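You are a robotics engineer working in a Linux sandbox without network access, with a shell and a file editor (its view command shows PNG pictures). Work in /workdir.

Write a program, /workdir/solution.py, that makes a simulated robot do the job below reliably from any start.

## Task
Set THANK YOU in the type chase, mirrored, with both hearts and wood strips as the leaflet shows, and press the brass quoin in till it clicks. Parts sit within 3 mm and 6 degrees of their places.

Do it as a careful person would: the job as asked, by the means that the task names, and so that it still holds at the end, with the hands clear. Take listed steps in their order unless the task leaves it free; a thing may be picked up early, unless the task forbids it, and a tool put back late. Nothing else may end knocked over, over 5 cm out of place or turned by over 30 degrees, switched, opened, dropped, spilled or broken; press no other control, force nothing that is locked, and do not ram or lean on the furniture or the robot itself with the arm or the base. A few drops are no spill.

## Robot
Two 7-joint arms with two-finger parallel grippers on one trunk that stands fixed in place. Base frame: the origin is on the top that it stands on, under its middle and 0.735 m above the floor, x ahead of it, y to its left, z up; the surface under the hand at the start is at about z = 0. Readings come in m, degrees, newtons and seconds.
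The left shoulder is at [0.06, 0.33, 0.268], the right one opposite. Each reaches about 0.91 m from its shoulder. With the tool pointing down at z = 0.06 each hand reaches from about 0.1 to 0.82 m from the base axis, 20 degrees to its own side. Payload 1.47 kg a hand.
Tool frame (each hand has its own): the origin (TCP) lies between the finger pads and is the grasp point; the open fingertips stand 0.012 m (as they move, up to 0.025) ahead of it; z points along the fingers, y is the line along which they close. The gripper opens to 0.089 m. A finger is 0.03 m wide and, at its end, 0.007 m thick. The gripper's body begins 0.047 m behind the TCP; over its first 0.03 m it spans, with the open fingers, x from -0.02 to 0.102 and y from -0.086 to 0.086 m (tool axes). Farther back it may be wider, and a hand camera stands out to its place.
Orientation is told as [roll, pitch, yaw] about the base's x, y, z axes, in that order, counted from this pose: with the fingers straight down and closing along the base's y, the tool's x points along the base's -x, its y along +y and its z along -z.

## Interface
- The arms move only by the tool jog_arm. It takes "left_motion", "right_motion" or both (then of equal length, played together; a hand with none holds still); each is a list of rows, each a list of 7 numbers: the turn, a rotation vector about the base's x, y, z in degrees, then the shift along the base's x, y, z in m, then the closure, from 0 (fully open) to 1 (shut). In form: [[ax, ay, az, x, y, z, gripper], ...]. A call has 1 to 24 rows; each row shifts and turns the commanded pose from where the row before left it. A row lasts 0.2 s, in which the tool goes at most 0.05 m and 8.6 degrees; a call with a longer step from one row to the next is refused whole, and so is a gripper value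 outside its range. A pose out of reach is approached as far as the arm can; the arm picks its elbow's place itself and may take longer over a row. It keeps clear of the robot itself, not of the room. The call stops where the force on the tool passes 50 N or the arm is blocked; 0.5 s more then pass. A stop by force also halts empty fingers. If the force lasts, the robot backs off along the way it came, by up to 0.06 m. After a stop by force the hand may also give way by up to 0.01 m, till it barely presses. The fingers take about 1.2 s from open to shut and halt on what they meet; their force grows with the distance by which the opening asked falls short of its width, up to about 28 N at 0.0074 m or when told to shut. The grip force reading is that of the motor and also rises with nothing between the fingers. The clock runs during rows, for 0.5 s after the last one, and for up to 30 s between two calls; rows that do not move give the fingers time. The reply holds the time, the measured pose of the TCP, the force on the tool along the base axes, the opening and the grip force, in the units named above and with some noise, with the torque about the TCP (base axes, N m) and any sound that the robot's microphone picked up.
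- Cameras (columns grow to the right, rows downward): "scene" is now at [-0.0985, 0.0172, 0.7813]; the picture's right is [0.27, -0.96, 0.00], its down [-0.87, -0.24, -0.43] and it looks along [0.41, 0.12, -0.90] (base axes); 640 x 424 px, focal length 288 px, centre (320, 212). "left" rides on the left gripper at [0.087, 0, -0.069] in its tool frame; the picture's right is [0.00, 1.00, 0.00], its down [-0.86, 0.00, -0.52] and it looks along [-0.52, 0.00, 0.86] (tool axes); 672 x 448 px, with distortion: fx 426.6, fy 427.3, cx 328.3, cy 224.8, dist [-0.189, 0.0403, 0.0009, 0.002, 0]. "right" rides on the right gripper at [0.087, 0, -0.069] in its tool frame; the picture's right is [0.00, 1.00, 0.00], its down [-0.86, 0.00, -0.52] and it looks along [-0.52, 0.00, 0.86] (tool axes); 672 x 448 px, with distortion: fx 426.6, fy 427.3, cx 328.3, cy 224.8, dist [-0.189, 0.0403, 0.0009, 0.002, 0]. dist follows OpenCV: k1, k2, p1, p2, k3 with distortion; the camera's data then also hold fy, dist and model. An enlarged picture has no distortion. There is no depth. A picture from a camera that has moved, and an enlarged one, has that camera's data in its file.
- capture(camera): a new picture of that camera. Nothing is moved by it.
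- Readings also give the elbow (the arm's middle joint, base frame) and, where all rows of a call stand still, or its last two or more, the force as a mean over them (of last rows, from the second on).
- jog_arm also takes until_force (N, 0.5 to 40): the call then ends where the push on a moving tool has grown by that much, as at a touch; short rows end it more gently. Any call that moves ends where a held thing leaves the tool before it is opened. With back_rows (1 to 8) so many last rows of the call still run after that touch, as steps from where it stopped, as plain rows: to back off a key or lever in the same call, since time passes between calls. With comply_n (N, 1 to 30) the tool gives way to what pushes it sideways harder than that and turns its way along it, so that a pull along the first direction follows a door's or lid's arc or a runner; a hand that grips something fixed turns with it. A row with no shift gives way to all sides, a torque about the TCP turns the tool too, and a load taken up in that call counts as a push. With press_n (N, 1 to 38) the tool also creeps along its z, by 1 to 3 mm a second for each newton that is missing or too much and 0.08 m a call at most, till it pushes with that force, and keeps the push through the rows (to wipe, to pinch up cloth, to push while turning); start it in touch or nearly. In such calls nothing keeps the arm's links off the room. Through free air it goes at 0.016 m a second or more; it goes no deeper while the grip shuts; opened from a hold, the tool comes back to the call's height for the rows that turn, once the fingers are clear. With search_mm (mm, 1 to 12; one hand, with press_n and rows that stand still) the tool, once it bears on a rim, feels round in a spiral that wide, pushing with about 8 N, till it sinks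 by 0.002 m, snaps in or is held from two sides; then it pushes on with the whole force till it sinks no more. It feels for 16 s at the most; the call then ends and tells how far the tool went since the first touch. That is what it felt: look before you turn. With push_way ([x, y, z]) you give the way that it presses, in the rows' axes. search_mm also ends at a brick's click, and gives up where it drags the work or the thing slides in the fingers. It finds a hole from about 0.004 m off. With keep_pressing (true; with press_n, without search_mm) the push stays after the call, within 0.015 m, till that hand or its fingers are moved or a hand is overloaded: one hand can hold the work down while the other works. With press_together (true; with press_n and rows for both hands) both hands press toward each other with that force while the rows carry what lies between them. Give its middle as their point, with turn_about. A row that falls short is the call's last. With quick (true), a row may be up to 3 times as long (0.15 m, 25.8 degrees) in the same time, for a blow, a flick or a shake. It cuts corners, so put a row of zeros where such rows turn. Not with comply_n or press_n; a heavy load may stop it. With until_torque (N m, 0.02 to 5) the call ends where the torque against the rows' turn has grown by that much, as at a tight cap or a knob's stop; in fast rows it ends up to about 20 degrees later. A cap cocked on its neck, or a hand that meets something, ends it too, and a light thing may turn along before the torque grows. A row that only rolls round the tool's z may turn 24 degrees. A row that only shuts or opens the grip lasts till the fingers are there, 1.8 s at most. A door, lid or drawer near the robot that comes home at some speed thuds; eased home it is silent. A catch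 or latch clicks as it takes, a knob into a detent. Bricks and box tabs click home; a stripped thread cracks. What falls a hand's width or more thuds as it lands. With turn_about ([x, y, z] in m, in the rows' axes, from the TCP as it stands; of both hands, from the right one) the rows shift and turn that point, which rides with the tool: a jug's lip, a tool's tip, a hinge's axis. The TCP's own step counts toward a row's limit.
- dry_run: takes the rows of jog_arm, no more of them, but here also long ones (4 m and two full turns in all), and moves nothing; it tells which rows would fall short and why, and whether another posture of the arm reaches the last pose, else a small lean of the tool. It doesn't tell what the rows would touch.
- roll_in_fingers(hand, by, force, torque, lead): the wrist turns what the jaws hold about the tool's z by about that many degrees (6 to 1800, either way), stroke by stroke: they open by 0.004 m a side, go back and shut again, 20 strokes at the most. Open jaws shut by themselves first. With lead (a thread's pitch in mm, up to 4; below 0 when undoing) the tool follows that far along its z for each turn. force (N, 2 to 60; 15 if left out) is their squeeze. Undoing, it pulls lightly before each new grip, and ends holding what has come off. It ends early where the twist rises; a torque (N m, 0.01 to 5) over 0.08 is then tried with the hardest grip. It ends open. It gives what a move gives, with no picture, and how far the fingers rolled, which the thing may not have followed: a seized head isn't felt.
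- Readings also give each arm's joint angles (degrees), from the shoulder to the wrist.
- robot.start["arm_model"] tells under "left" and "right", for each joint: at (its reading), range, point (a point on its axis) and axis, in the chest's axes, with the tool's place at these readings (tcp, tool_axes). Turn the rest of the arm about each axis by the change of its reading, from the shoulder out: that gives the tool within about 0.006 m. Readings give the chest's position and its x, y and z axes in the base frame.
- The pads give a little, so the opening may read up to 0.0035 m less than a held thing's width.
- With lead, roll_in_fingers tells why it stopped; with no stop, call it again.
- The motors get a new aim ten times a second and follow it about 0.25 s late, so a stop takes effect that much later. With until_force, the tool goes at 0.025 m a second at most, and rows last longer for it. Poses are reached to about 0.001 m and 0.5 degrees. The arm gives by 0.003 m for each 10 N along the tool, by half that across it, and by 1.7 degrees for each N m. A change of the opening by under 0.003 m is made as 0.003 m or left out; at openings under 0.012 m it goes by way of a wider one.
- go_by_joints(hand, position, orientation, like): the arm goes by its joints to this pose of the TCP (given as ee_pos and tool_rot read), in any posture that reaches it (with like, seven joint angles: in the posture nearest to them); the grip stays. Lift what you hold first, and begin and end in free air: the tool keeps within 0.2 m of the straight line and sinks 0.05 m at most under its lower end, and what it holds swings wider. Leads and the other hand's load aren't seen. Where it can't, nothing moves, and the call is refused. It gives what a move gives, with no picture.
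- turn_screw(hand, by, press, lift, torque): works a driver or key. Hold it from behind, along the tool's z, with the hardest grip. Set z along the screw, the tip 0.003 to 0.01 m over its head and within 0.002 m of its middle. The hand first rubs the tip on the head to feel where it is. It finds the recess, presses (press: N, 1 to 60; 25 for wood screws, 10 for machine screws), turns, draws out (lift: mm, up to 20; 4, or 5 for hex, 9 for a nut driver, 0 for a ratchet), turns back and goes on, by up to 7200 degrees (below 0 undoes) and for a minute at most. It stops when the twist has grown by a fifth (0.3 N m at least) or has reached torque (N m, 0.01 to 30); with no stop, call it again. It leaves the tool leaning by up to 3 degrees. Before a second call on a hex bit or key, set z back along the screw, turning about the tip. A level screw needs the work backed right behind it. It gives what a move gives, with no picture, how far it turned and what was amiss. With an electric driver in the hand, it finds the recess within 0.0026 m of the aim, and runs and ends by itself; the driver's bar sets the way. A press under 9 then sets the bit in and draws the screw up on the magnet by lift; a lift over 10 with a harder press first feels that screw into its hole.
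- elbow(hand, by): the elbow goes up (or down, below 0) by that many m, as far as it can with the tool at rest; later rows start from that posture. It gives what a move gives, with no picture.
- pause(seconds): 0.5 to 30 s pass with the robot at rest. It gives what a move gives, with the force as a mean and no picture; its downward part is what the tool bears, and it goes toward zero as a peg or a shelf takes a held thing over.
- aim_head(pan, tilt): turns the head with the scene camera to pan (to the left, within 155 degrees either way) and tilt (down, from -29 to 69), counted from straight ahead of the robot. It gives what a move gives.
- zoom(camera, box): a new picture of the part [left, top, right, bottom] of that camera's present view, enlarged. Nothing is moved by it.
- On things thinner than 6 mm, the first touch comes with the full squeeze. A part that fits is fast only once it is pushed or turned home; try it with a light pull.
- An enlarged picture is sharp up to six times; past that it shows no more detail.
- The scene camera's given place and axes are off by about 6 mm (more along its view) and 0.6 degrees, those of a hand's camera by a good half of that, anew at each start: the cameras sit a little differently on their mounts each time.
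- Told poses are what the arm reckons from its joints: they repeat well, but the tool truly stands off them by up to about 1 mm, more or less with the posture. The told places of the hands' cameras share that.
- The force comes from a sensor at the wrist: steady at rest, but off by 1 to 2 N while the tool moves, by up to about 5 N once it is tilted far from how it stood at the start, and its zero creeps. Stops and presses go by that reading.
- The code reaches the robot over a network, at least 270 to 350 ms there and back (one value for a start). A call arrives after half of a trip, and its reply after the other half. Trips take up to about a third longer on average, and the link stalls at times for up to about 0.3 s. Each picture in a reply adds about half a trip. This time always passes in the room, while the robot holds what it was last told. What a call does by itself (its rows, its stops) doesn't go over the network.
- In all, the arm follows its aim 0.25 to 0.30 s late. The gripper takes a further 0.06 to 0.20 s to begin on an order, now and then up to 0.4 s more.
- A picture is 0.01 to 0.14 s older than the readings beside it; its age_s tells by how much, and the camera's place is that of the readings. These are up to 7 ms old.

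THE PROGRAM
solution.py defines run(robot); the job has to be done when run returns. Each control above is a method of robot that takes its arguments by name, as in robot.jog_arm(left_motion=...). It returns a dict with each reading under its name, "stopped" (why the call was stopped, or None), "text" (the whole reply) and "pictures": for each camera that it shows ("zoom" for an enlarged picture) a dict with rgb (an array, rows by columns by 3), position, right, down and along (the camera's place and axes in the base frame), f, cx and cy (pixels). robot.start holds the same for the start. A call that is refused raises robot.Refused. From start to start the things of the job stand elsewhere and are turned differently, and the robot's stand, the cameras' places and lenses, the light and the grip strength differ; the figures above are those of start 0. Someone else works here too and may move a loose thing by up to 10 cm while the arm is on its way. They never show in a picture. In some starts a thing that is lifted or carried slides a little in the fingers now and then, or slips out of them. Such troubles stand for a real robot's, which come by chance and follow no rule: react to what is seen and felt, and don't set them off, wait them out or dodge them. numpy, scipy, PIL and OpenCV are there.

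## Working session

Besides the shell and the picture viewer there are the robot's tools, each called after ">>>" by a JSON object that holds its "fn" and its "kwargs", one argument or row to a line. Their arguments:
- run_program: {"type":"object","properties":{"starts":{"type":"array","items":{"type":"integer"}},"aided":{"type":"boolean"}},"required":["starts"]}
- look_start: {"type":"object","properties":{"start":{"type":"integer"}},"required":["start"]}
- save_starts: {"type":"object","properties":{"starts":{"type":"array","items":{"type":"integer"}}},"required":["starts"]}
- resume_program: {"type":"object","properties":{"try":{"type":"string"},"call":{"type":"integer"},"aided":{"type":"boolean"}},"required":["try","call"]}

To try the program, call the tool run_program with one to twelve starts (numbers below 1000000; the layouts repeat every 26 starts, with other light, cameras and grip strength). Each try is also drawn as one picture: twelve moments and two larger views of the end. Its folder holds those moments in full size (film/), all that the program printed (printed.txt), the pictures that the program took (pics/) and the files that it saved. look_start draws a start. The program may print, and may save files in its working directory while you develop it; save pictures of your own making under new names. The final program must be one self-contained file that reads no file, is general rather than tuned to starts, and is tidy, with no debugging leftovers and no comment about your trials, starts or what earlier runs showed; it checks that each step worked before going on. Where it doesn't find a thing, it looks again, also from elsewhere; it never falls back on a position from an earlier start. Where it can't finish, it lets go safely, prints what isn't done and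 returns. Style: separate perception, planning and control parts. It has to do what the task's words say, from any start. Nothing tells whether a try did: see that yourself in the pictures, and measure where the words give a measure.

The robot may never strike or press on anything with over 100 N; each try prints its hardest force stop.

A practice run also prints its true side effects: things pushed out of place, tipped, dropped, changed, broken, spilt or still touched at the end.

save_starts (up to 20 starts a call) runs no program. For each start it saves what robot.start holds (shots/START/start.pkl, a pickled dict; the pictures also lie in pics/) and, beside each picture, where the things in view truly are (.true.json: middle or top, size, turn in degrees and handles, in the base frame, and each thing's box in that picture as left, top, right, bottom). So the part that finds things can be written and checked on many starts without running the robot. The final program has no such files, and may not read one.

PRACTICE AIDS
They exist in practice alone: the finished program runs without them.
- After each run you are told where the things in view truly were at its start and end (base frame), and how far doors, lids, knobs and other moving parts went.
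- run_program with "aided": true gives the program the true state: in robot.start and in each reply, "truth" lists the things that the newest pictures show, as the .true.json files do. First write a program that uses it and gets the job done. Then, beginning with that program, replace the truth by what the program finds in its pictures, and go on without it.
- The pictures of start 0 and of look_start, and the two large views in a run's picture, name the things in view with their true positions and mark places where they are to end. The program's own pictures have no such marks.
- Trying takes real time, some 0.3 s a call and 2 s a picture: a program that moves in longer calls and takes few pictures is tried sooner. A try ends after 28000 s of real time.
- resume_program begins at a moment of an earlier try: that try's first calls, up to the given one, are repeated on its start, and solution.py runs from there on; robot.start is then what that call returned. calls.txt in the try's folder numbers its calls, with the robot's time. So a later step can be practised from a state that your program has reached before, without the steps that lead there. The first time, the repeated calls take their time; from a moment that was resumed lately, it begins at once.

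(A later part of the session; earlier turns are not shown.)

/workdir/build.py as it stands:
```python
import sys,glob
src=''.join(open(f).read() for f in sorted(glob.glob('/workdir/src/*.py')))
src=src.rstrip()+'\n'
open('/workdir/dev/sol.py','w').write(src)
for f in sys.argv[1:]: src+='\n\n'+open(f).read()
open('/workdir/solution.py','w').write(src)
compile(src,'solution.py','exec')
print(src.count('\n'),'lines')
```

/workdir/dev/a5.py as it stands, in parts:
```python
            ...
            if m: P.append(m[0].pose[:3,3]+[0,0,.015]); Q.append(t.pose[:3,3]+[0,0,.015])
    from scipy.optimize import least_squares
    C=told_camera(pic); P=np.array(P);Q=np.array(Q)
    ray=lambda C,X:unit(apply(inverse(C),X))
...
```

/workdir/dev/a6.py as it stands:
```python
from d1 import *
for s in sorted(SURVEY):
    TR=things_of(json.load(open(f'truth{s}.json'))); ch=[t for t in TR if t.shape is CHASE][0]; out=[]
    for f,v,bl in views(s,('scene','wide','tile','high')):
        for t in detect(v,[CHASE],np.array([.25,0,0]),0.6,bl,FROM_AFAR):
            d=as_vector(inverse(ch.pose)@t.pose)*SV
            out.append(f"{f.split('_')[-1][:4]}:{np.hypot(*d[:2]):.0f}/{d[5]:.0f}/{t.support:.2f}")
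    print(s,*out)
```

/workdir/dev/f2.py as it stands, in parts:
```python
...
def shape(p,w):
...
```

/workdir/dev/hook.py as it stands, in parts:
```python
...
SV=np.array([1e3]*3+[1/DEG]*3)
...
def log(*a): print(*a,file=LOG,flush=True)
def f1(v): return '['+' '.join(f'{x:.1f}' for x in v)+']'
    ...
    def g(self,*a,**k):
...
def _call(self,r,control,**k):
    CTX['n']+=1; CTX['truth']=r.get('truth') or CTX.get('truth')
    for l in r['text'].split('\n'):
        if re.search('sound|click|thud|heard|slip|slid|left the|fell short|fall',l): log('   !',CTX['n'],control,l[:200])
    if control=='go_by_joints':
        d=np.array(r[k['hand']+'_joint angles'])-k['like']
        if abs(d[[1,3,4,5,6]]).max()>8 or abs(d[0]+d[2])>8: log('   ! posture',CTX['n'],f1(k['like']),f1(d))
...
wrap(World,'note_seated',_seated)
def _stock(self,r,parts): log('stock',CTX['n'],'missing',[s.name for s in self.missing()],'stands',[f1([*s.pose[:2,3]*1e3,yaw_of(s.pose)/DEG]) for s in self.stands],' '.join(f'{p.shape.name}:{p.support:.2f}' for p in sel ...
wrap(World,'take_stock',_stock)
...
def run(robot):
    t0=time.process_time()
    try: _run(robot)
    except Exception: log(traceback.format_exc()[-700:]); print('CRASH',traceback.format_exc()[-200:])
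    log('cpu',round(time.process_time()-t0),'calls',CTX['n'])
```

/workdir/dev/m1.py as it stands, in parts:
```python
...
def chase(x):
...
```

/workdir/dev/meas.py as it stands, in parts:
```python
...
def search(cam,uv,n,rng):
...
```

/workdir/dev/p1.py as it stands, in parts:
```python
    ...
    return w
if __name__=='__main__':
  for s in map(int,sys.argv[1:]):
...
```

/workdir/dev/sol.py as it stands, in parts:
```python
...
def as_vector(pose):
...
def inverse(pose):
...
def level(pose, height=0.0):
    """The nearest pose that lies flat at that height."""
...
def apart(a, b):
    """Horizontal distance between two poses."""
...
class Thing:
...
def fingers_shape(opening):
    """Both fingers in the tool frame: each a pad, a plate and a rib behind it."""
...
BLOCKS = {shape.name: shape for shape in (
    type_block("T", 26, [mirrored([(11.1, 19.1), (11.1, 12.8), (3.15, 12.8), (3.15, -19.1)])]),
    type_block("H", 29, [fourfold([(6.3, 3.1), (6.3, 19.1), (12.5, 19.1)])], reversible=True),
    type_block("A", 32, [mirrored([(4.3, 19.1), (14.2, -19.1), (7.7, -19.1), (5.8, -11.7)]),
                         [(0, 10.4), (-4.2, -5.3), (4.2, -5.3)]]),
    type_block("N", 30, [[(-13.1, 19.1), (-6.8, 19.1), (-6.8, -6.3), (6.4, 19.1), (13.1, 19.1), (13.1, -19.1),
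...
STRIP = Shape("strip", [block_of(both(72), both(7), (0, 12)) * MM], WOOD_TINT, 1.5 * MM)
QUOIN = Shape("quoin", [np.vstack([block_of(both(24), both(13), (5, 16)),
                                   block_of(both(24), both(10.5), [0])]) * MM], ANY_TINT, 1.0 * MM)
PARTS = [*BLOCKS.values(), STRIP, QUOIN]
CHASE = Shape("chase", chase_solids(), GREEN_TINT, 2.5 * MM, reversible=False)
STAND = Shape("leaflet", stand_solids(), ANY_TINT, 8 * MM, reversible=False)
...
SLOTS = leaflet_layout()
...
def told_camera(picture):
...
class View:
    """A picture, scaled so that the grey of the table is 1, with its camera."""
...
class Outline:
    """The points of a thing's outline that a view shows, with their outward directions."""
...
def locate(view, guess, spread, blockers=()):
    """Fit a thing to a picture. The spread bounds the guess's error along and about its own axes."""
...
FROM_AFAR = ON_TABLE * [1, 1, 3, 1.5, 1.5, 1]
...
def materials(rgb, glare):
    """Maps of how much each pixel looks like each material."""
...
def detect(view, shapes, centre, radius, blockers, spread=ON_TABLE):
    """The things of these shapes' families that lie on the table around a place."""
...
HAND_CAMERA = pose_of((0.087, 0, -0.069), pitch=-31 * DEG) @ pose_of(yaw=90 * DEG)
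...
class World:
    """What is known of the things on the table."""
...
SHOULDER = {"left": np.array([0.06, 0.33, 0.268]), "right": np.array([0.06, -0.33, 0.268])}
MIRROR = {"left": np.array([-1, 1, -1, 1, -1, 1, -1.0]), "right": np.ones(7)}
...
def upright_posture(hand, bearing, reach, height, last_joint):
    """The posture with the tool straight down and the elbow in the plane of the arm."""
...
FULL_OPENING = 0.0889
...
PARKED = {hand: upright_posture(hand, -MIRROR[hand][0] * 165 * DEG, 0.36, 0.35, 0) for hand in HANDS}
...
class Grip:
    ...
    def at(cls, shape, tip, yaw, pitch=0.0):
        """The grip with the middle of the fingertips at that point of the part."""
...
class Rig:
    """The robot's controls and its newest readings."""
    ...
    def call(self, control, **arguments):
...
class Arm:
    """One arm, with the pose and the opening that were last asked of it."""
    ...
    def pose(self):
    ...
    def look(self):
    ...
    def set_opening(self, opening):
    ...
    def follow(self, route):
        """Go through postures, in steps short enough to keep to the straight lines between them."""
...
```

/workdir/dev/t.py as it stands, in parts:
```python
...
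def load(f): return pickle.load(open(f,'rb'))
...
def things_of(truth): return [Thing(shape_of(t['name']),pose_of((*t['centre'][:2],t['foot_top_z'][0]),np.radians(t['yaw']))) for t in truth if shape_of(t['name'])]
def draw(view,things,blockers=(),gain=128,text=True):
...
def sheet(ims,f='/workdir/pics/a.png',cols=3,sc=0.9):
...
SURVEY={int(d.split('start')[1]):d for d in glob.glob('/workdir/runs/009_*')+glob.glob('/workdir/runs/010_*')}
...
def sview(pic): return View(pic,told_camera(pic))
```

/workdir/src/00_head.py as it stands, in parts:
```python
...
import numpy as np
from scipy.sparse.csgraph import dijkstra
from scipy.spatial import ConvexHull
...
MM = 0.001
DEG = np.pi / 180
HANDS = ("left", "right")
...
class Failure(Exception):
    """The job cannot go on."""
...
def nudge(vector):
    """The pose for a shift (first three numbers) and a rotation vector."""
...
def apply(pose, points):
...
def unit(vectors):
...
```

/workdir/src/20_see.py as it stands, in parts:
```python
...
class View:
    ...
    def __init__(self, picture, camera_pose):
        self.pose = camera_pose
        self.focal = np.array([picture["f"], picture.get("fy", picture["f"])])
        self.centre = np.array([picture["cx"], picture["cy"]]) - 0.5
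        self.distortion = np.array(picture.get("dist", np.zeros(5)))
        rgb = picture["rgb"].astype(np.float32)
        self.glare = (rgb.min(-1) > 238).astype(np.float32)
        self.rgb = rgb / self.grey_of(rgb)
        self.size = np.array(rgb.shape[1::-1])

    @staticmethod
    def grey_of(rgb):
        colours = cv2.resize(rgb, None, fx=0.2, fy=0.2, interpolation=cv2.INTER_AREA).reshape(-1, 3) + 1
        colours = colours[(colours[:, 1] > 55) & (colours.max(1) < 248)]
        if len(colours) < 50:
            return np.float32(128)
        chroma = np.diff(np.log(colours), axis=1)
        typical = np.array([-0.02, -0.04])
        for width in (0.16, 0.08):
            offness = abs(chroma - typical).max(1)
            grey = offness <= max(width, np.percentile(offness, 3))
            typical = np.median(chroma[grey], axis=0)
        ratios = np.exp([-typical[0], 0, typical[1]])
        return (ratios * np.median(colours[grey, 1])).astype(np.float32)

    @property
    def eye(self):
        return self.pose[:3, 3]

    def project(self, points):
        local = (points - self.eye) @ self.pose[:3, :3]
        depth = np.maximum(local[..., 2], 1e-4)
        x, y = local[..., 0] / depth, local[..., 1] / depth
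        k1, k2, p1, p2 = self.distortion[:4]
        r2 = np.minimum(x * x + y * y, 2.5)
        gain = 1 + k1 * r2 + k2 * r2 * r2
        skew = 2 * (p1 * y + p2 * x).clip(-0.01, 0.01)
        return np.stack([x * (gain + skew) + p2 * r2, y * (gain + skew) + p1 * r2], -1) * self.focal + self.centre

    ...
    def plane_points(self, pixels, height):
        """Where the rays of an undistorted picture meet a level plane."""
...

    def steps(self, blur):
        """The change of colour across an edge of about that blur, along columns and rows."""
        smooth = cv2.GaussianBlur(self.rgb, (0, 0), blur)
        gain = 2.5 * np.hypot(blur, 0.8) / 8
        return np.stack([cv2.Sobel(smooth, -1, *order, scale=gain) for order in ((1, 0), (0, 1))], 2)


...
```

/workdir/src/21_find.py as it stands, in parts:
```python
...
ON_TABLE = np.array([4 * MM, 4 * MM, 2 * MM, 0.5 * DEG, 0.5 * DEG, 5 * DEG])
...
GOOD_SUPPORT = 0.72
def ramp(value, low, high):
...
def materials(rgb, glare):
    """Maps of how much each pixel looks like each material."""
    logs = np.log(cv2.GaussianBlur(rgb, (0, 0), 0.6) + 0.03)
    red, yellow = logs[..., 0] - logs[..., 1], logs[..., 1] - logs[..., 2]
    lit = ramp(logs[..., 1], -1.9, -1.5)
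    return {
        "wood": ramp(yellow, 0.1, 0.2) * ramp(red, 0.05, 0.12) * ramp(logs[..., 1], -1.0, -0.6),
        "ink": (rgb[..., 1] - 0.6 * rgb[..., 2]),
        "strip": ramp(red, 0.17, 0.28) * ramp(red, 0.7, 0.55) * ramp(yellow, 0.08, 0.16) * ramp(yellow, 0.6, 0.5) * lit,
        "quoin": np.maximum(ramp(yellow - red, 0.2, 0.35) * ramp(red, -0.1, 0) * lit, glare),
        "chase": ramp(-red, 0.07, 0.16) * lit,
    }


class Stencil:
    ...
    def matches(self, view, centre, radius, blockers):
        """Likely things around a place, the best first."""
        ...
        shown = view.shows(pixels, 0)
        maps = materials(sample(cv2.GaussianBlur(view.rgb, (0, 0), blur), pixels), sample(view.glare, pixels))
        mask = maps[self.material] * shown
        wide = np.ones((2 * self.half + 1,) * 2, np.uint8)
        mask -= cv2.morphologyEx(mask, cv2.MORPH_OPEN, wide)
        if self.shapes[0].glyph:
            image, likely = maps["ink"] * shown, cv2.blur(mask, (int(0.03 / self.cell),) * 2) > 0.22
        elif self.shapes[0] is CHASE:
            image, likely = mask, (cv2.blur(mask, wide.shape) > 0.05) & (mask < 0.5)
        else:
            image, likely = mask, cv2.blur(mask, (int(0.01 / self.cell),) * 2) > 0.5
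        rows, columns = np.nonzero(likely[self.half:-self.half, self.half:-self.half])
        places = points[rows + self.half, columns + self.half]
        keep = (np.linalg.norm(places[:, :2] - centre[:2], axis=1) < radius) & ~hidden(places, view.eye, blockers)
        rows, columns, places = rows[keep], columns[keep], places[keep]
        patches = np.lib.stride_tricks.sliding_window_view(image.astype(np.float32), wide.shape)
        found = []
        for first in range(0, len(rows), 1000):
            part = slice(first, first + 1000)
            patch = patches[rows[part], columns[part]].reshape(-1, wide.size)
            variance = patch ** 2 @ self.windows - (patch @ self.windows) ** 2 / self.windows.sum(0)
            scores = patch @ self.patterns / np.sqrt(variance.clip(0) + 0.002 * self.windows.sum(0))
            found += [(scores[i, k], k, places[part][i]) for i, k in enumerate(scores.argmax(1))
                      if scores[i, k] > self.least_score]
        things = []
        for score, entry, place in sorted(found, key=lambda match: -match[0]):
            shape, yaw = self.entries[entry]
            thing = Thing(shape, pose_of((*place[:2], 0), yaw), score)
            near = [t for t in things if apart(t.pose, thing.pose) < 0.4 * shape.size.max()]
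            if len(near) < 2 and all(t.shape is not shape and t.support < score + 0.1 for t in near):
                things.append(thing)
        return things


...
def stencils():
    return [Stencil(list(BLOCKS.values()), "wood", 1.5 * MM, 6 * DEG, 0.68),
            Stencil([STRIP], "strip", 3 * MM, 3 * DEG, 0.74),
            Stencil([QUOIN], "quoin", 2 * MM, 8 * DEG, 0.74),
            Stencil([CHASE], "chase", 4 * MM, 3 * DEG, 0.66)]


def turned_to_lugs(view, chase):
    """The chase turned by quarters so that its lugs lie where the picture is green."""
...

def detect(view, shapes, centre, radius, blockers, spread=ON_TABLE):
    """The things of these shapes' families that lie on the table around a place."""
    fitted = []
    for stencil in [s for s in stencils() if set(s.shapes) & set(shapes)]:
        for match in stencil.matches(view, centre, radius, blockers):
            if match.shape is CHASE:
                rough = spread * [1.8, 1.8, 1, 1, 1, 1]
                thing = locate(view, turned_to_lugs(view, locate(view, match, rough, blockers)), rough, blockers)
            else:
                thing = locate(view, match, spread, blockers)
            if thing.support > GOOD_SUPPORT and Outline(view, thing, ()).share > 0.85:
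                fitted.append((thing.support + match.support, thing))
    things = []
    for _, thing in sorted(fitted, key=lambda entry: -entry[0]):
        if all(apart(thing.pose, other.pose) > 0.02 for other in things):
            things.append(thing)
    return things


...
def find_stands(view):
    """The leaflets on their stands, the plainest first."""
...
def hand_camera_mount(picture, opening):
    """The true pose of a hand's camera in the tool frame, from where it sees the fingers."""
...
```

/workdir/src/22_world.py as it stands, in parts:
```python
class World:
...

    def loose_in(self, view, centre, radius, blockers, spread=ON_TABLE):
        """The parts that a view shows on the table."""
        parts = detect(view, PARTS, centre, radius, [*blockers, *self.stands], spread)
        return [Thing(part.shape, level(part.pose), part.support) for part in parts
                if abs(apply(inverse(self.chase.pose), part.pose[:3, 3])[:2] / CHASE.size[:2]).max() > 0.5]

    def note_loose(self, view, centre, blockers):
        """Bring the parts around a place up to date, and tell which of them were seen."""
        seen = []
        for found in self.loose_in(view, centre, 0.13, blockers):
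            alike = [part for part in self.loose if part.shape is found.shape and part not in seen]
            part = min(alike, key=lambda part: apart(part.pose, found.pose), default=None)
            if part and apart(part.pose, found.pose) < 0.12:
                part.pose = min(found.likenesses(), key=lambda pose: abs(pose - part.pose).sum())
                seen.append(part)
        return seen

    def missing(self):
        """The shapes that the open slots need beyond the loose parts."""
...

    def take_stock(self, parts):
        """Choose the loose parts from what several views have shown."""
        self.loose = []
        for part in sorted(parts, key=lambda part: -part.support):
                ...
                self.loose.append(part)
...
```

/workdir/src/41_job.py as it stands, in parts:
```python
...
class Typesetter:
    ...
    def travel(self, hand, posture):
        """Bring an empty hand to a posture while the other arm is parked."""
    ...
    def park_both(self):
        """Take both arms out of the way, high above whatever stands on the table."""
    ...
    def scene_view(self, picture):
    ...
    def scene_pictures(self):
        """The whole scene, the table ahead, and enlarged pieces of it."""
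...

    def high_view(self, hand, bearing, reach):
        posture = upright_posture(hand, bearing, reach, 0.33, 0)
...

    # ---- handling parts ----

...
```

```bash
cd /workdir && sed -i 's/"chase": ramp(-red, 0.07, 0.16) \* lit/"chase": ramp(-red, 0.04, 0.18) * lit/; s/Stencil(\[CHASE\], "chase", 4 \* MM, 3 \* DEG, 0.66)/Stencil([CHASE], "chase", 4 * MM, 3 * DEG, 0.5)/' src/21_find.py && python3 build.py dev/hook.py; cd dev; time python3 a6.py;  python3 a7.py | sed 's/ g[^|]*|//g'
```

```text
1633 lines
0 scen:9/-0/1.00 tile:8/-0/1.00 wide:9/-0/1.00 high:2/-0/1.00 high:1/-0/1.00
1 scen:16/1/1.00 tile:16/1/1.00 wide:16/1/0.98 high:3/1/0.91 high:3/1/1.00
3 scen:6/0/1.00 tile:7/0/1.00 wide:6/0/1.00 high:1/0/0.99 high:0/0/0.97
5 scen:8/0/1.00 tile:7/0/1.00 wide:8/0/1.00 high:3/0/1.00
8 scen:11/0/1.00 tile:11/0/1.00 wide:12/0/1.00 high:2/0/1.00
10 scen:17/0/1.00 tile:19/0/1.00 high:2/0/0.94 high:1/0/1.00
12 scen:4/-0/1.00 tile:5/-0/1.00 wide:5/-0/1.00 high:2/-0/0.91
14 scen:7/-0/1.00 tile:7/-0/1.00 wide:7/-0/1.00 high:1/-0/1.00 high:1/0/0.93
17 scen:7/0/0.99 tile:8/0/1.00 wide:8/0/1.00 high:1/0/0.98 high:2/0/1.00
20 high:3/0/0.93 high:3/0/0.98
22 scen:7/-1/1.00 wide:6/-1/1.00 high:1/0/1.00 high:2/0/1.00
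24 scen:2/1/1.00 tile:2/1/1.00 wide:2/1/1.00 high:2/0/0.98 high:2/1/0.98
25 scen:8/0/1.00 tile:9/0/1.00 wide:8/0/0.98 high:2/0/0.88 high:0/0/1.00 high:3/0/1.00
0 s:0.84 w:0.83 h:0.75 h:0.82
1 s:0.89 w:0.90 h:0.85 h:0.90
3 s:0.90 w:0.90 h:0.84 h:0.91
5 s:0.77 w:0.76 h:0.64 h:0.62
8 s:0.82 w:0.82 h:0.00 h:0.00
10 s:0.83 w:0.82 h:0.51 h:0.00
12 s:0.78 w:0.77 h:0.68 h:0.69
14 s:0.88 w:0.89 h:0.86 h:0.89
17 s:0.86 w:0.88 h:0.75 h:0.82
20 s:0.00 w:0.00 h:0.74 h:0.89
22 s:0.86 w:0.85 h:0.76 h:0.86
24 s:0.75 w:0.73 h:0.68 h:0.73
25 s:0.76 w:0.77 h:0.71 h:0.73
real	0m30.388s
user	0m45.780s
sys	0m1.031s
```

>>> {"fn": "run_program", "kwargs": {
  "starts": [2],
  "aided": true
}}

```text
start 2: the program ran to its end; ended at 116 s after 57 calls; force stops 0; side effects: none; picture: runs/013_start2/film.png
truly, at the start (base frame, m): type chase middle [0.28, 0.133, 0.009], turned -88.0 degrees; letter t type block middle [0.112, 0.2, 0.012], turned -178.0 degrees; letter h type block middle [0.354, -0.066, 0.012], turned -14.0 degrees; letter a type block middle [0.092, 0.117, 0.012], turned 136.0 degrees; letter n type block middle [0.252, -0.039, 0.012], turned -79.0 degrees; letter k type block middle [0.307, 0.35, 0.012], turned 154.0 degrees; wood furniture strip middle [0.197, 0.315, 0.006], turned -53.0 degrees; heart type block middle [0.37, -0.168, 0.012], turned -73.0 degrees; letter y type block middle [0.424, 0.269, 0.012], turned -111.0 degrees; letter o type block middle [0.17, -0.133, 0.012], turned 92.0 degrees; letter u type block middle [0.36, -0.004, 0.012], turned -2.0 degrees; heart type block middle [0.184, -0.05, 0.012], turned -38.0 degrees; wood furniture strip middle [0.262, -0.243, 0.006], turned -128.0 degrees; brass spring quoin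 middle [0.373, 0.336, 0.009], turned 102.0 degrees; type leaflet middle [0.534, -0.02, 0.133], turned -90.0 degrees; chipboard spacer middle [0.395, 0.475, 0.011], turned -90.0 degrees
truly, at the end (base frame, m): type chase middle [0.28, 0.133, 0.009], turned -88.0 degrees; letter t type block middle [0.112, 0.2, 0.012], turned -178.0 degrees; letter h type block middle [0.354, -0.066, 0.012], turned -14.0 degrees; letter a type block middle [0.092, 0.117, 0.012], turned 136.0 degrees; letter n type block middle [0.252, -0.039, 0.012], turned -79.0 degrees; letter k type block middle [0.307, 0.35, 0.012], turned 154.0 degrees; wood furniture strip middle [0.197, 0.315, 0.006], turned -53.0 degrees; letter y type block middle [0.424, 0.269, 0.012], turned -111.0 degrees; letter o type block middle [0.17, -0.133, 0.012], turned 92.0 degrees; letter u type block middle [0.36, -0.004, 0.012], turned -2.0 degrees; heart type block middle [0.184, -0.05, 0.012], turned -38.0 degrees; wood furniture strip middle [0.262, -0.243, 0.006], turned -128.0 degrees; brass spring quoin middle [0.373, 0.336, 0.009], turned 102.0 degrees; chipboard spacer middle [0.395, 0.475, 0.011], turned -90.0 degrees; spacer rest middle [0.395, 0.498, 0.005], turned -90.0 degrees; chipboard spacer middle [0.395, 0.521, 0.011], turned -90.0 degrees
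CRASH (transfer):
           ~~~~~~~~~~~~^^^^^^^^^^
  File "solution.py", line 1455, in pick_up
    raise Setback(f"the {part.shape.name} is not where it was")
<run_path>.Setback: the T is not where it was
```

```bash
cd /workdir/dev && cat > v.py <<'EOF'
from t import *
SH={**BLOCKS,'strip':STRIP,'quoin':QUOIN}
def rd(n):
    return sorted(glob.glob(f'/workdir/runs/{n}*'))[0] if '/' not in str(n) else n
def vload(f):
    D=load(f); v=View.__new__(View); v.pose,v.focal,v.centre,v.distortion=D['pose'],D['focal'],D['centre'],D['dist']
    v.rgb=(D['rgb']+0.5).astype(np.float32)/100; v.glare=D['glare'].astype(np.float32); v.size=np.array(v.rgb.shape[1::-1])
    w=World(); w.chase=Thing(CHASE,D['chase']); w.stands=[Thing(STAND,p) for p in D['stands']]; w.loose=[Thing(SH[n],p) for n,p in D['loose']]
    for slot,(n,p) in zip(SLOTS,D['seated']): w.seated[slot]=Thing(SH[n],inverse(D['chase'])@p)
    return v,w,Thing(fingers_shape(D['opening']),D['tool']),D
if __name__=='__main__':
    d=rd(sys.argv[1]); fs=sorted(glob.glob(d+'/v*.pkl')); ims=[]
    sel=[fs[int(a)] if a[0]=='-' else f'{d}/v{int(a):03d}.pkl' for a in sys.argv[2:]] or fs
    for f in sel:
        v,w,fg,D=vload(f); T=[w.chase,*w.loose,*map(w.in_chase,w.seated.values()),*w.stands]
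        im=draw(v,T,T+[fg],text=False); cv2.putText(im,f[-7:-4],(5,20),0,0.7,(0,255,255),2); ims.append(im)
    sheet(ims,cols=min(3,len(ims)),sc=0.9)
EOF
cat ../runs/013_start2/log.txt | head -3; python3 v.py 013 -1; python3 - <<'EOF'
from v import *
a=cv2.imread('../pics/a.png'); v=sview(load(SURVEY[20]+'/000_scene.pkl')['pic'])
m=materials(v.rgb,v.glare)['chase']; b=np.hstack([(v.rgb*128).clip(0,255)[100:300,220:420,::-1],np.dstack([m[100:300,220:420]*255]*3)]).astype(np.uint8)
b=cv2.resize(b,(2*a.shape[0],a.shape[0])); cv2.imwrite('../pics/a.png',np.hstack([a,b]))
EOF
```

```text
stock 47 missing [] stands ['[709.8 316.9 -180.0]', '[552.5 -128.2 -90.6]'] U:0.89 O:0.88 N:0.86 H:0.85
T 47 right cost 0.6 from [109.6 206.8]  q [84, 24, 0, 111, 0, 45, 84] [57, 16, 0, 123, 0, 41, -34]
Traceback (most recent call last):
```

View /workdir/pics/a.png

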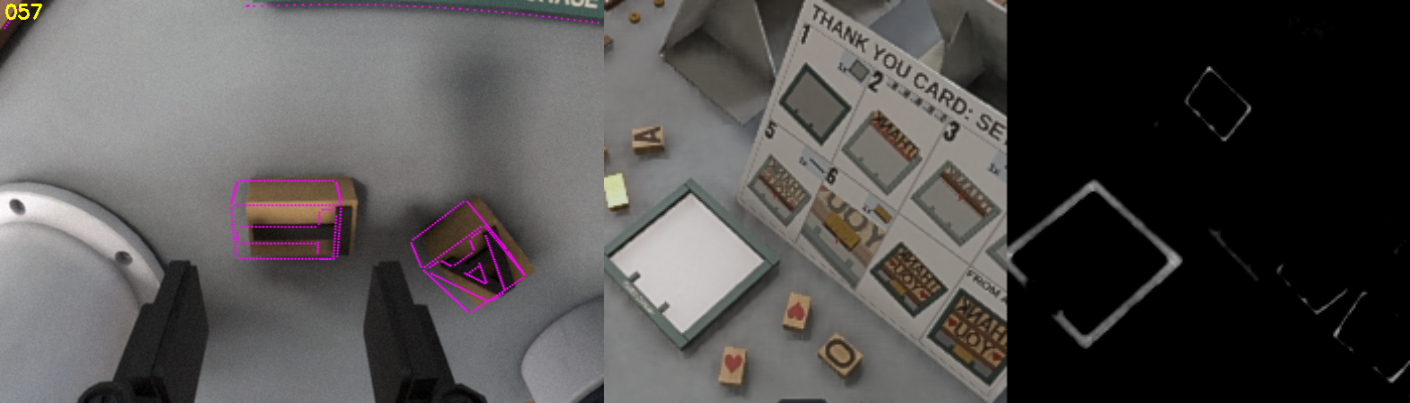

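```bash
cd /workdir/dev && ls ../runs/013_start2/pics | head -30 | tr '\n' ' '; cat >> v.py <<'EOF'
def pics(d):
    out=[]
    for f in sorted(glob.glob(rd(d)+'/pics/*.json')):
        if 'true' in f: continue
        p=json.load(open(f)); g=glob.glob(f[:-5]+'.png')+glob.glob(f[:-5]+'.jpg')
        p['rgb']=cv2.imread(g[0])[...,::-1].copy(); p['file']=f.split('/')[-1]; out.append(p)
    return out
EOF
python3 -c "
from v import *
P=pics('013'); print([p['file'] for p in P], P[0].keys())"
```

```text
000_left.json 000_left.png 000_right.json 000_right.png 000_scene.json 000_scene.png 017_scene.json 017_scene.png 018_zoom.json 018_zoom.png 019_zoom.json 019_zoom.png 020_zoom.json 020_zoom.png 021_zoom.json 021_zoom.png 022_zoom.json 022_zoom.png 023_zoom.json 023_zoom.png 032_left.json 032_left.png 051_right.json 051_right.png 074_right.json 074_right.png ['000_left.json', '000_right.json', '000_scene.json', '017_scene.json', '018_zoom.json', '019_zoom.json', '020_zoom.json', '021_zoom.json', '022_zoom.json', '023_zoom.json', '032_left.json', '051_right.json', '074_right.json'] dict_keys(['position', 'right', 'down', 'along', 'f', 'cx', 'cy', 'fy', 'dist', 'model', 'age_s', 'rgb', 'file'])
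```

```bash
cd /workdir/dev && cat > a8.py <<'EOF'
from v import *
P=pics('013')[3:]; v,w,fg,D=vload(rd('013')+'/v057.pkl')
print('chase',as_vector(w.chase.pose)*SV)
c=detect(sview(P[6]),[CHASE],w.chase.pose[:3,3],0.04,[],FROM_AFAR)[0]; print('told',as_vector(c.pose)*SV,c.support)
TR=things_of(json.load(open('truth2.json')))
for t in w.loose:
    m=min([u for u in TR if u.shape is t.shape],key=lambda u:apart(u.pose,t.pose)); print(t.shape.name,(m.pose[:2,3]*1e3),((t.pose-m.pose)[:2,3]*1e3).round(),end='; ')
K=w.chase.pose@inverse(level(c.pose,c.pose[2,3]))
ims=[]
for p in P[1],P[6]:
    v=View(p,K@told_camera(p)); ims.append(draw(v,[w.chase]+w.stands+w.loose,w.stands,text=False))
sheet(ims,cols=2,sc=1.2)
EOF
python3 a8.py
```

```text
chase [278.46 134.87   0.     0.     0.   -88.32]
told [291.76 133.85  -6.3   -0.95   1.44 -87.64] 0.7426470588235294
strip [197. 315.] [-1.  9.]; heart [184. -50.] [-1. -0.]; heart [ 370. -168.] [ 3. -5.]; K [307. 350.] [ 4. 10.]; Y [424. 269.] [7. 7.]; quoin [373. 336.] [7. 9.]; strip [ 262. -243.] [-2. -7.]; A [ 92. 117.] [-4.  5.]; T [112. 200.] [-2.  7.]; U [360.  -4.] [ 4. -0.]; O [ 170. -133.] [-2. -2.]; N [252. -39.] [-0. -0.]; H [354. -66.] [ 4. -2.]; 
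```

View /workdir/pics/a.png

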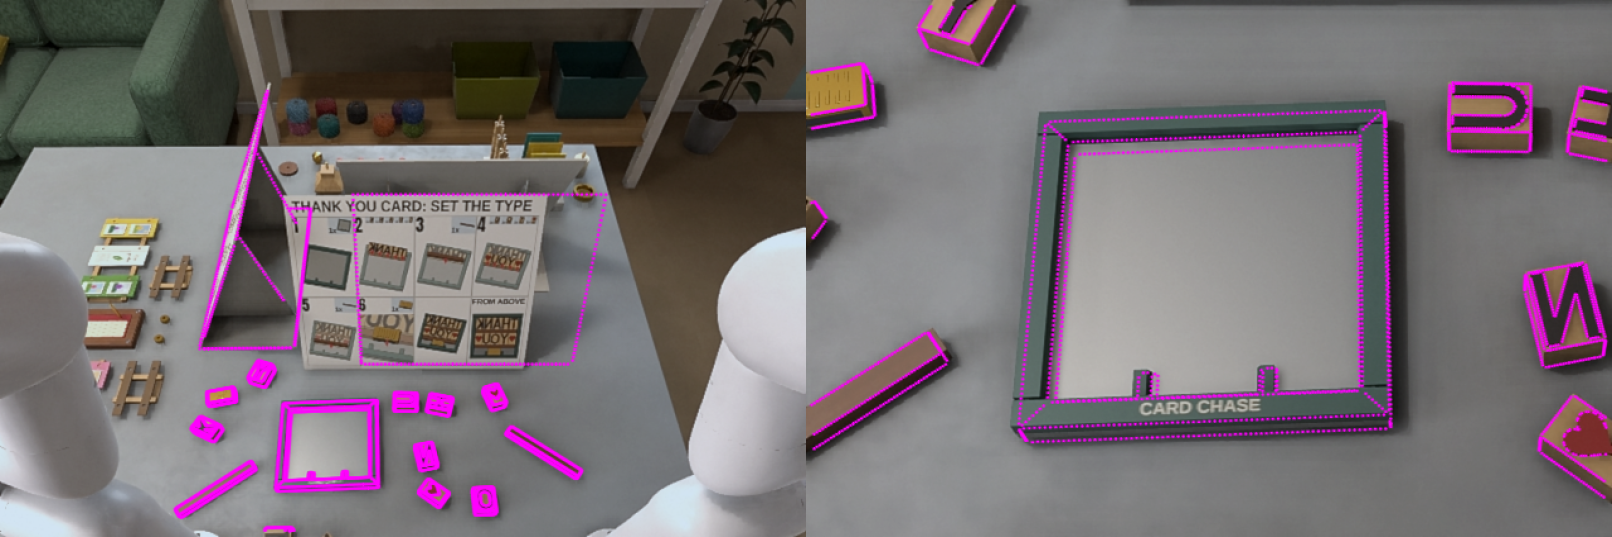

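```bash
cd /workdir && python3 - <<'EOF'
s=open('src/00_head.py').read()
s=s.replace('from scipy.sparse.csgraph','from scipy.optimize import least_squares\nfrom scipy.sparse.csgraph')
open('src/00_head.py','w').write(s)
s=open('src/20_see.py').read()
s=s.replace('''        self.rgb = rgb / self.grey_of(rgb)
        self.size = np.array(rgb.shape[1::-1])
''','''        self.rgb = self.evenly_lit(rgb / self.grey_of(rgb))
        self.size = np.array(rgb.shape[1::-1])
''')
s=s.replace('''    @property
    def eye(self):''','''    @staticmethod
    def evenly_lit(rgb):
        """The picture without broad shadows, which show on whatever is grey."""
        small = cv2.resize(rgb, None, fx=0.125, fy=0.125, interpolation=cv2.INTER_AREA)
        grey = ((np.ptp(small, axis=-1) < 0.1 * small[..., 1]) & (small[..., 1] > 0.33)).astype(np.float32)
        total, weight = (cv2.GaussianBlur(image, (0, 0), 3) + 0.01 for image in (grey * small[..., 1], grey))
        return rgb / cv2.resize((total / weight).clip(max=1), rgb.shape[1::-1])[..., None]

    @property
    def eye(self):''')
s=s.replace('''    def steps(self, blur):''','''    @property
    def middle(self):
        """The place on the table that the camera looks at."""
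        return self.plane_points(self.centre[None], 0)[0]

    def steps(self, blur):''')
open('src/20_see.py','w').write(s)
s=open('src/21_find.py').read()
s=s.replace("(cv2.blur(mask, wide.shape) > 0.05) & (mask < 0.5)","(cv2.blur(mask, wide.shape) > 0.025) & (mask < 0.5)")
s=s.replace('''"wood": ramp(yellow, 0.1, 0.2) * ramp(red, 0.05, 0.12) * ramp(logs[..., 1], -1.0, -0.6),''','''"wood": ramp(yellow, 0.1, 0.2) * ramp(red, 0.05, 0.12) * ramp(logs[..., 1], -1.4, -1.0),''')
s+='''def camera_correction(camera_pose, as_seen, as_they_are):
    """The move of a camera that brings the things that it saw onto their better known places."""
    pairs = [(apply(a.pose, [0, 0, a.shape.size[2]]), apply(b.pose, [0, 0, b.shape.size[2]]))
             for a in as_seen for b in as_they_are if a.shape is b.shape and apart(a.pose, b.pose) < 0.04]
    if len(pairs) < 3:
        return None
    seen, known = np.array(pairs).swapaxes(0, 1)
    rays = unit(apply(inverse(camera_pose), seen))
    spread = np.array([6 * MM, 6 * MM, 15 * MM, 0.6 * DEG, 0.6 * DEG, 0.6 * DEG])

    def misfit(change):
        return np.r_[(unit(apply(inverse(camera_pose @ nudge(change * spread)), known)) - rays).ravel() / 0.002, change]

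    change = least_squares(misfit, np.zeros(6), loss="soft_l1").x
    return camera_pose @ nudge(change * spread) @ inverse(camera_pose)


'''
open('src/21_find.py','w').write(s)

s=open('src/22_world.py').read()
i=s.index('    def loose_in('); j=s.index('    def note_loose(')
s=s[:i]+'''    def on_table(self, things):
        """Those of the things that are parts outside the chase, laid flat."""
        return [Thing(thing.shape, level(thing.pose), thing.support) for thing in things if thing.shape in PARTS
                and abs(apply(inverse(self.chase.pose), thing.pose[:3, 3])[:2] / CHASE.size[:2]).max() > 0.5]

'''+s[j:]
s=s.replace("self.loose_in(view, centre, 0.13, blockers)","self.on_table(detect(view, PARTS, centre, 0.13, [*blockers, *self.stands]))")
i=s.index('    def take_stock(')
s=s[:i]+'''    def take_stock(self, sightings):
        """Choose the chase and the loose parts from what several views have shown."""
        sightings = sorted(sightings, key=lambda thing: -thing.support)
        chase = next((thing for thing in sightings if thing.shape is CHASE), self.chase)
        if not chase:
            return
        self.chase, self.loose = Thing(CHASE, level(chase.pose)), []
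        for part in self.on_table(sightings):
            if part.shape in self.missing() and all(apart(part.pose, other.pose) > 0.02 for other in self.loose):
                self.loose.append(part)
        self.places += [thing.pose[:2, 3] for thing in [self.chase, *self.loose]]


'''
open('src/22_world.py','w').write(s)

s=open('src/41_job.py').read()
i=s.index('    def high_view('); j=s.index('    # ---- handling parts')
s=s[:i]+'''    def sightings(self, view, blockers=()):
        return detect(view, [*PARTS, CHASE], view.middle, 0.42, [*blockers, *self.world.stands], FROM_AFAR)

    def scene_sightings(self, pictures):
        return [thing for picture in pictures[1:] for thing in self.sightings(self.scene_view(picture))]

    def prepare(self):
        """Calibrate the cameras and find everything."""
        self.park_both()
        self.rig.call("aim_head", pan=0, tilt=62)
        pictures = self.scene_pictures()
        rough = self.scene_sightings(pictures)
        if not rough:
            raise Failure("none of the job's things is to be seen")
        middle = np.median([thing.pose[:2, 3] for thing in rough], axis=0)
        close = []
        for hand, arm in self.arms.items():
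            outward = middle - SHOULDER[hand][:2]
            reach = np.clip(np.linalg.norm(outward) + 0.14, 0.36, 0.62)
            arm.follow([upright_posture(hand, np.arctan2(outward[1], outward[0]), reach, 0.33, 0)])
            picture = self.rig.picture(hand)
            arm.mount = hand_camera_mount(picture, FULL_OPENING)
            close += self.sightings(View(picture, arm.pose @ arm.mount), [arm.fingers])
            arm.follow([PARKED[hand]])
        self.scene_correction = camera_correction(told_camera(pictures[0]), rough, close)
        self.world.stands = find_stands(self.scene_view(pictures[1]))
        self.survey(close + self.scene_sightings(pictures))

    def survey(self, sightings):
        """Take stock, and look from elsewhere while something is missing."""
        self.world.take_stock(sightings)
        for hand, bearing in itertools.product(HANDS, (110, 30, -45)):
            if self.world.missing():
                self.travel(hand, upright_posture(hand, -MIRROR[hand][0] * bearing * DEG, 0.33, 0.33, 0))
                self.arm.set_opening(FULL_OPENING)
                sightings += self.sightings(self.arm.look(), [self.arm.fingers])
                self.world.take_stock(sightings)

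'''+s[j:]
open('src/41_job.py','w').write(s)
s=open('dev/hook.py').read()
s=s.replace("' '.join(f'{p.shape.name}:{p.support:.2f}' for p in self.loose if p.support<0.9))","' '.join(f'{p.shape.name}:{p.support:.2f}' for p in self.loose if p.support<0.9),'corr',f1(as_vector(CTX['job'].scene_correction)*SV),'err',errs(self))")
s=s.replace("def _stock(","""def errs(w):
    E=[]
    for t in CTX['job'].rig.robot.start.get('truth') or []:
        m=[np.linalg.norm(p.pose[:2,3]-t['centre'][:2])*1e3 for p in w.loose+w.stands+[w.chase] if (p.shape.name in t['name'] and len(p.shape.name)>1) or f'letter {p.shape.name.lower()} ' in t['name']]
        if m: E.append(f"{t['name'].replace('letter ','')[:6]}:{min(m):.0f}" if min(m)>3.5 else '.')
    return ''.join(E)
def _stock(""")
open('dev/hook.py','w').write(s)
EOF
python3 build.py dev/hook.py; cd dev; cat > a9.py <<'EOF'
from v import *
v,w,fg,D=vload(rd('013')+'/v057.pkl'); v=View(pics('013')[-1],v.pose)
print([(t.shape.name,round(t.support,2)) for t in detect(v,PARTS,v.middle,0.13,[fg])],[(t.shape.name,round(t.support,2)) for t in stencils()[0].matches(v,v.middle,0.13,[fg])])
EOF
python3 a9.py; python3 a6.py | sed 's/:[^ ]*//g'
```

```text
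1667 lines
[('A', np.float64(0.93)), ('T', np.float64(0.99))] [('A', np.float32(0.82)), ('T', np.float32(0.72)), ('heart', np.float32(0.69))]
0 scen tile wide high high
1 scen tile wide high high
3 scen tile wide high high
5 scen tile wide high
8 scen tile wide high high
10 scen tile high high
12 scen tile wide high
14 scen tile wide high high
17 scen tile wide high high
20 scen wide high high
22 scen wide high high
24 scen tile wide high high
25 scen tile wide high high high
```

>>> {"fn": "run_program", "kwargs": {
  "starts": [2],
  "aided": true
}}

```text
start 2: the program ran to its end; ended at 125 s after 55 calls; force stops 0; side effects: none; picture: runs/014_start2/film.png
truly, at the start (base frame, m): type chase middle [0.28, 0.133, 0.009], turned -88.0 degrees; letter t type block middle [0.112, 0.2, 0.012], turned -178.0 degrees; letter h type block middle [0.354, -0.066, 0.012], turned -14.0 degrees; letter a type block middle [0.092, 0.117, 0.012], turned 136.0 degrees; letter n type block middle [0.252, -0.039, 0.012], turned -79.0 degrees; letter k type block middle [0.307, 0.35, 0.012], turned 154.0 degrees; wood furniture strip middle [0.197, 0.315, 0.006], turned -53.0 degrees; heart type block middle [0.37, -0.168, 0.012], turned -73.0 degrees; letter y type block middle [0.424, 0.269, 0.012], turned -111.0 degrees; letter o type block middle [0.17, -0.133, 0.012], turned 92.0 degrees; letter u type block middle [0.36, -0.004, 0.012], turned -2.0 degrees; heart type block middle [0.184, -0.05, 0.012], turned -38.0 degrees; wood furniture strip middle [0.262, -0.243, 0.006], turned -128.0 degrees; brass spring quoin middle [0.373, 0.336, 0.009], turned 102.0 degrees; type leaflet middle [0.534, -0.02, 0.133], turned -90.0 degrees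; chipboard spacer middle [0.395, 0.475, 0.011], turned -90.0 degrees
truly, at the end (base frame, m): type chase middle [0.28, 0.133, 0.009], turned -88.0 degrees; letter t type block middle [0.112, 0.2, 0.012], turned -178.0 degrees; letter h type block middle [0.354, -0.066, 0.012], turned -14.0 degrees; letter a type block middle [0.092, 0.117, 0.012], turned 136.0 degrees; letter n type block middle [0.252, -0.039, 0.012], turned -79.0 degrees; letter k type block middle [0.307, 0.35, 0.012], turned 154.0 degrees; wood furniture strip middle [0.197, 0.315, 0.006], turned -53.0 degrees; heart type block middle [0.37, -0.168, 0.012], turned -73.0 degrees; letter y type block middle [0.424, 0.269, 0.012], turned -111.0 degrees; letter o type block middle [0.17, -0.133, 0.012], turned 92.0 degrees; letter u type block middle [0.36, -0.004, 0.012], turned -2.0 degrees; heart type block middle [0.184, -0.05, 0.012], turned -38.0 degrees; wood furniture strip middle [0.262, -0.243, 0.006], turned -128.0 degrees; brass spring quoin middle [0.373, 0.336, 0.009], turned 102.0 degrees; chipboard spacer middle [0.395, 0.475, 0.011], turned -90.0 degrees; spacer rest middle [0.395, 0.498, 0.005], turned -90.0 degrees
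CRASH (transfer):
           ~~~~~~~~~~~~^^^^^^^^^^
  File "solution.py", line 1483, in pick_up
    raise Setback(f"the {part.shape.name} is not where it was")
<run_path>.Setback: the T is not where it was
```

```bash
cd /workdir && head -2 runs/014_start2/log.txt && python3 - <<'EOF'
s=open('src/21_find.py').read()
i=s.index('def detect('); j=s.index('    things = []\n    for _, thing in sorted(fitted')
s=s[:i]+'''def detect(view, shapes, centre, radius, blockers, spread=ON_TABLE, expected=()):
    """The things of these shapes' families that lie on the table around a place."""
    matches = [Thing(thing.shape, thing.pose, 0.7) for thing in expected]
    for stencil in stencils():
        if stencil.shapes[0] in shapes:
            matches += stencil.matches(view, centre, radius, blockers)
    fitted = []
    for match in matches:
        if match.shape is CHASE:
            rough = spread * [1.8, 1.8, 1, 1, 1, 1]
            thing = locate(view, turned_to_lugs(view, locate(view, match, rough, blockers)), rough, blockers)
        else:
            thing = locate(view, match, spread, blockers)
        if thing.support > GOOD_SUPPORT and Outline(view, thing, ()).share > 0.85:
            fitted.append((thing.support + match.support, thing))
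'''+s[j:]
open('src/21_find.py','w').write(s)
s=open('src/22_world.py').read()
s=s.replace('''        seen = []
        for found in self.on_table(detect(view, PARTS, centre, 0.13, [*blockers, *self.stands])):''','''        expected = [part for part in self.loose if np.linalg.norm(part.pose[:3, 3] - centre) < 0.1]
        seen = []
        for found in self.on_table(detect(view, PARTS, centre, 0.13, [*blockers, *self.stands], ON_TABLE * 1.5, expected)):''')
open('src/22_world.py','w').write(s)
EOF
python3 build.py dev/hook.py; cd dev; cat > a9.py <<'EOF'
from v import *
v,w,fg,D=vload(rd('014')+'/v055.pkl')
T=[p for p in w.loose if p.shape.name=='T'][0]
print([(t.shape.name,round(t.support,2)) for t in w.note_loose(v,T.pose[:3,3],[fg])],[(t.shape.name,round(t.support,2)) for t in stencils()[0].matches(v,v.middle,0.13,[fg])])
EOF
python3 a9.py
```

```text
stock 45 missing [] stands ['[536.3 -15.9 -90.4]', '[700.5 310.7 179.6]', '[731.5 -99.6 90.0]']  corr [-9.6 5.5 -6.0 0.4 0.5 -0.4] err type c:4t type:9.a type:8.k type:7wood f:5.y type:5....brass :6type l:5
T 45 right cost 0.7 from [108.8 208.2]  q [84, 24, 0, 111, 0, 45, -97] [57, 16, 0, 122, 0, 41, 145]
1671 lines
[('T', 1.0), ('A', 1.0)] [('T', np.float32(0.74)), ('A', np.float32(0.72)), ('heart', np.float32(0.71)), ('heart', np.float32(0.71))]
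```

>>> {"fn": "run_program", "kwargs": {
  "starts": [2],
  "aided": true
}}

```text
start 2: the program ran to its end; ended at 128 s after 58 calls; force stops 0; side effects: none; picture: runs/015_start2/film.png
truly, at the start (base frame, m): type chase middle [0.28, 0.133, 0.009], turned -88.0 degrees; letter t type block middle [0.112, 0.2, 0.012], turned -178.0 degrees; letter h type block middle [0.354, -0.066, 0.012], turned -14.0 degrees; letter a type block middle [0.092, 0.117, 0.012], turned 136.0 degrees; letter n type block middle [0.252, -0.039, 0.012], turned -79.0 degrees; letter k type block middle [0.307, 0.35, 0.012], turned 154.0 degrees; wood furniture strip middle [0.197, 0.315, 0.006], turned -53.0 degrees; heart type block middle [0.37, -0.168, 0.012], turned -73.0 degrees; letter y type block middle [0.424, 0.269, 0.012], turned -111.0 degrees; letter o type block middle [0.17, -0.133, 0.012], turned 92.0 degrees; letter u type block middle [0.36, -0.004, 0.012], turned -2.0 degrees; heart type block middle [0.184, -0.05, 0.012], turned -38.0 degrees; wood furniture strip middle [0.262, -0.243, 0.006], turned -128.0 degrees; brass spring quoin middle [0.373, 0.336, 0.009], turned 102.0 degrees; type leaflet middle [0.534, -0.02, 0.133], turned -90.0 degrees; chipboard spacer middle [0.395, 0.475, 0.011], turned -90.0 degrees
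truly, at the end (base frame, m): type chase middle [0.28, 0.133, 0.009], turned -88.0 degrees; letter t type block middle [0.112, 0.2, 0.012], turned -178.0 degrees; letter h type block middle [0.354, -0.066, 0.012], turned -14.0 degrees; letter a type block middle [0.092, 0.117, 0.012], turned 136.0 degrees; letter n type block middle [0.252, -0.039, 0.012], turned -79.0 degrees; letter k type block middle [0.307, 0.35, 0.012], turned 154.0 degrees; wood furniture strip middle [0.197, 0.315, 0.006], turned -53.0 degrees; heart type block middle [0.37, -0.168, 0.012], turned -73.0 degrees; letter y type block middle [0.424, 0.269, 0.012], turned -111.0 degrees; letter o type block middle [0.17, -0.133, 0.012], turned 92.0 degrees; letter u type block middle [0.36, -0.004, 0.012], turned -2.0 degrees; heart type block middle [0.184, -0.05, 0.012], turned -38.0 degrees; wood furniture strip middle [0.262, -0.243, 0.006], turned -128.0 degrees; brass spring quoin middle [0.373, 0.336, 0.009], turned 102.0 degrees; chipboard spacer middle [0.395, 0.475, 0.011], turned -90.0 degrees; spacer rest middle [0.395, 0.498, 0.005], turned -90.0 degrees
CRASH ^^^^^^^^^^^^^^^^^^^^^^^^^^^^
  File "solution.py", line 1353, in jog
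    raise Setback(f"the {self.hand} hand did not get there: {stopped}")
<run_path>.Setback: the right hand did not get there: None
```

```bash
cd /workdir && head -12 runs/015_start2/log.txt | cut -c1-250; tail -4 runs/015_start2/calls.txt; cd dev; cat > a8.py <<'EOF'
from v import *
P=pics('015')[3:]; v,w,fg,D=vload(sorted(glob.glob(rd('015')+'/v*.pkl'))[0])
TR=things_of(json.load(open('truth2.json')))
def rep(L):
    for t in L:
        m=min([u for u in TR if u.shape is t.shape],key=lambda u:apart(u.pose,t.pose)); print(t.shape.name,((t.pose-m.pose)[:3,3]*1e3).round(),end=' ')
    print()
for p in P[6:8]:
    M=hand_camera_mount(p,FULL_OPENING); print(p['file'],as_vector(inverse(HAND_CAMERA)@M)*SV, locate(View(p,M),Thing(fingers_shape(.0889),np.eye(4)),[.001]*3+[.1*DEG]*3).support)
    for C in (told_camera(p)@inverse(HAND_CAMERA)@M,told_camera(p)):
        v=View(p,C); rep(detect(v,[*PARTS,CHASE],v.middle,0.42,[],FROM_AFAR))
EOF
python3 a8.py
```

```text
stock 45 missing [] stands ['[536.4 -20.2 -90.5]', '[700.9 310.5 179.5]', '[731.4 -99.3 90.1]']  corr [-8.3 4.7 -8.0 0.3 0.4 -0.3] err ...a type:4.k type:5..y type:4....brass :5.
T 45 right cost 0.4 from [113.0 201.1]  q [84, 23, 0, 112, 0, 45, 83] [57, 16, 0, 122, 0, 41, -35]
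lf.bring(slot)
    ~~~~~~~~~~^^^^^^
  File "solution.py", line 1558, in bring
    if not self.pick_up(transfer):
           ~~~~~~~~~~~~^^^^^^^^^^
  File "solution.py", line 1492, in pick_up
    if arm.feel((0, 0, -0.03), 3.0) and arm.pose[2, 3] > tool[2, 3] + 2 * MM:
       ~~~~~~~~^^^^^^^^^^^^^^^^^^^^
  File "solution.py", line 1626, in g
    r=f(self,*a,**k)
55 120.3 s go_by_joints
56 120.7 s capture
57 123.6 s jog_arm
58 127.7 s jog_arm
031_left.json [-1.96  1.06  0.78  0.08  0.14  0.27] 0.7931034482758621
heart [-0.  1. -0.] heart [-0.  1.  0.] strip [ 0.  1. -0.] O [-1.  2. -1.] T [-1.  4.  0.] A [-1.  3.  0.] U [1. 2. 0.] H [-0.  2.  0.] chase [1. 0. 2.] N [-1.  2. -1.] 
heart [0. 0. 0.] heart [-1.  0. -0.] strip [ 0.  0. -1.] O [-0. -0. -0.] T [-2.  3. -0.] A [-2.  1.  0.] U [0. 1. 1.] H [-0.  1.  0.] chase [-0. -1.  3.] N [-1.  1. -0.] 
050_right.json [ 0.47 -2.24  3.33  0.02  0.1   0.11] 0.4725274725274725
heart [-2.  2.  0.] T [-3.  6.  0.] A [-4.  5. -0.] heart [-1.  0. -0.] O [-3.  1.  0.] strip [-1.  4.  1.] U [-1.  2.  0.] N [-3.  2.  0.] H [-1.  1. -0.] chase [1. 4. 4.] 
heart [-6.  1.  1.] heart [-3. -2.  0.] A [-9.  5.  0.] T [-9.  7.  1.] U [-2.  2.  1.] strip [-4.  0.  1.] O [-7. -1.  0.] N [-5.  1.  1.] H [-2. -0.  0.] chase [-1.  4.  8.] 
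```

```bash
cd /workdir && python3 - <<'EOF'
s=open('dev/hook.py').read()
s=s.replace("""        if re.search('sound|click|thud|heard|slip|slid|left the|fell short|fall',l): log('   !',CTX['n'],control,l[:200])""","""        if control in('jog_arm','go_by_joints') and not re.match(r'(clock|left_|right_|chest|head pan|\\w+ joints allow|.*as much as was asked|$)',l): log('   !',CTX['n'],control,l[:260])""")
s=s.replace("    except Exception: log(traceback.format_exc()[-700:]); print('CRASH',traceback.format_exc()[-200:])","    except Exception as e: log('CRASH',repr(e),[(f.name,f.lineno) for f in traceback.extract_tb(e.__traceback__) if f.name!='g']); print('CRASH',repr(e)[:150])")
open('dev/hook.py','w').write(s)
EOF
cat > dev/r1.py <<'EOF'
def run(robot):
    rig=Rig(robot); a=Arm(rig,'right'); print(robot.start['text'][:400])
    g=1-robot.start['right_grip_width']/0.0889
    print(robot.dry_run(right_motion=[[0,0,0,0,0,-0.002,g]]*15)['text'])
    r=robot.jog_arm(right_motion=[[0,0,0,0,0,-0.002,g]]*15,until_force=3); print(r['text'][300:])
EOF
python3 build.py dev/r1.py
```

```text
1619 lines
```

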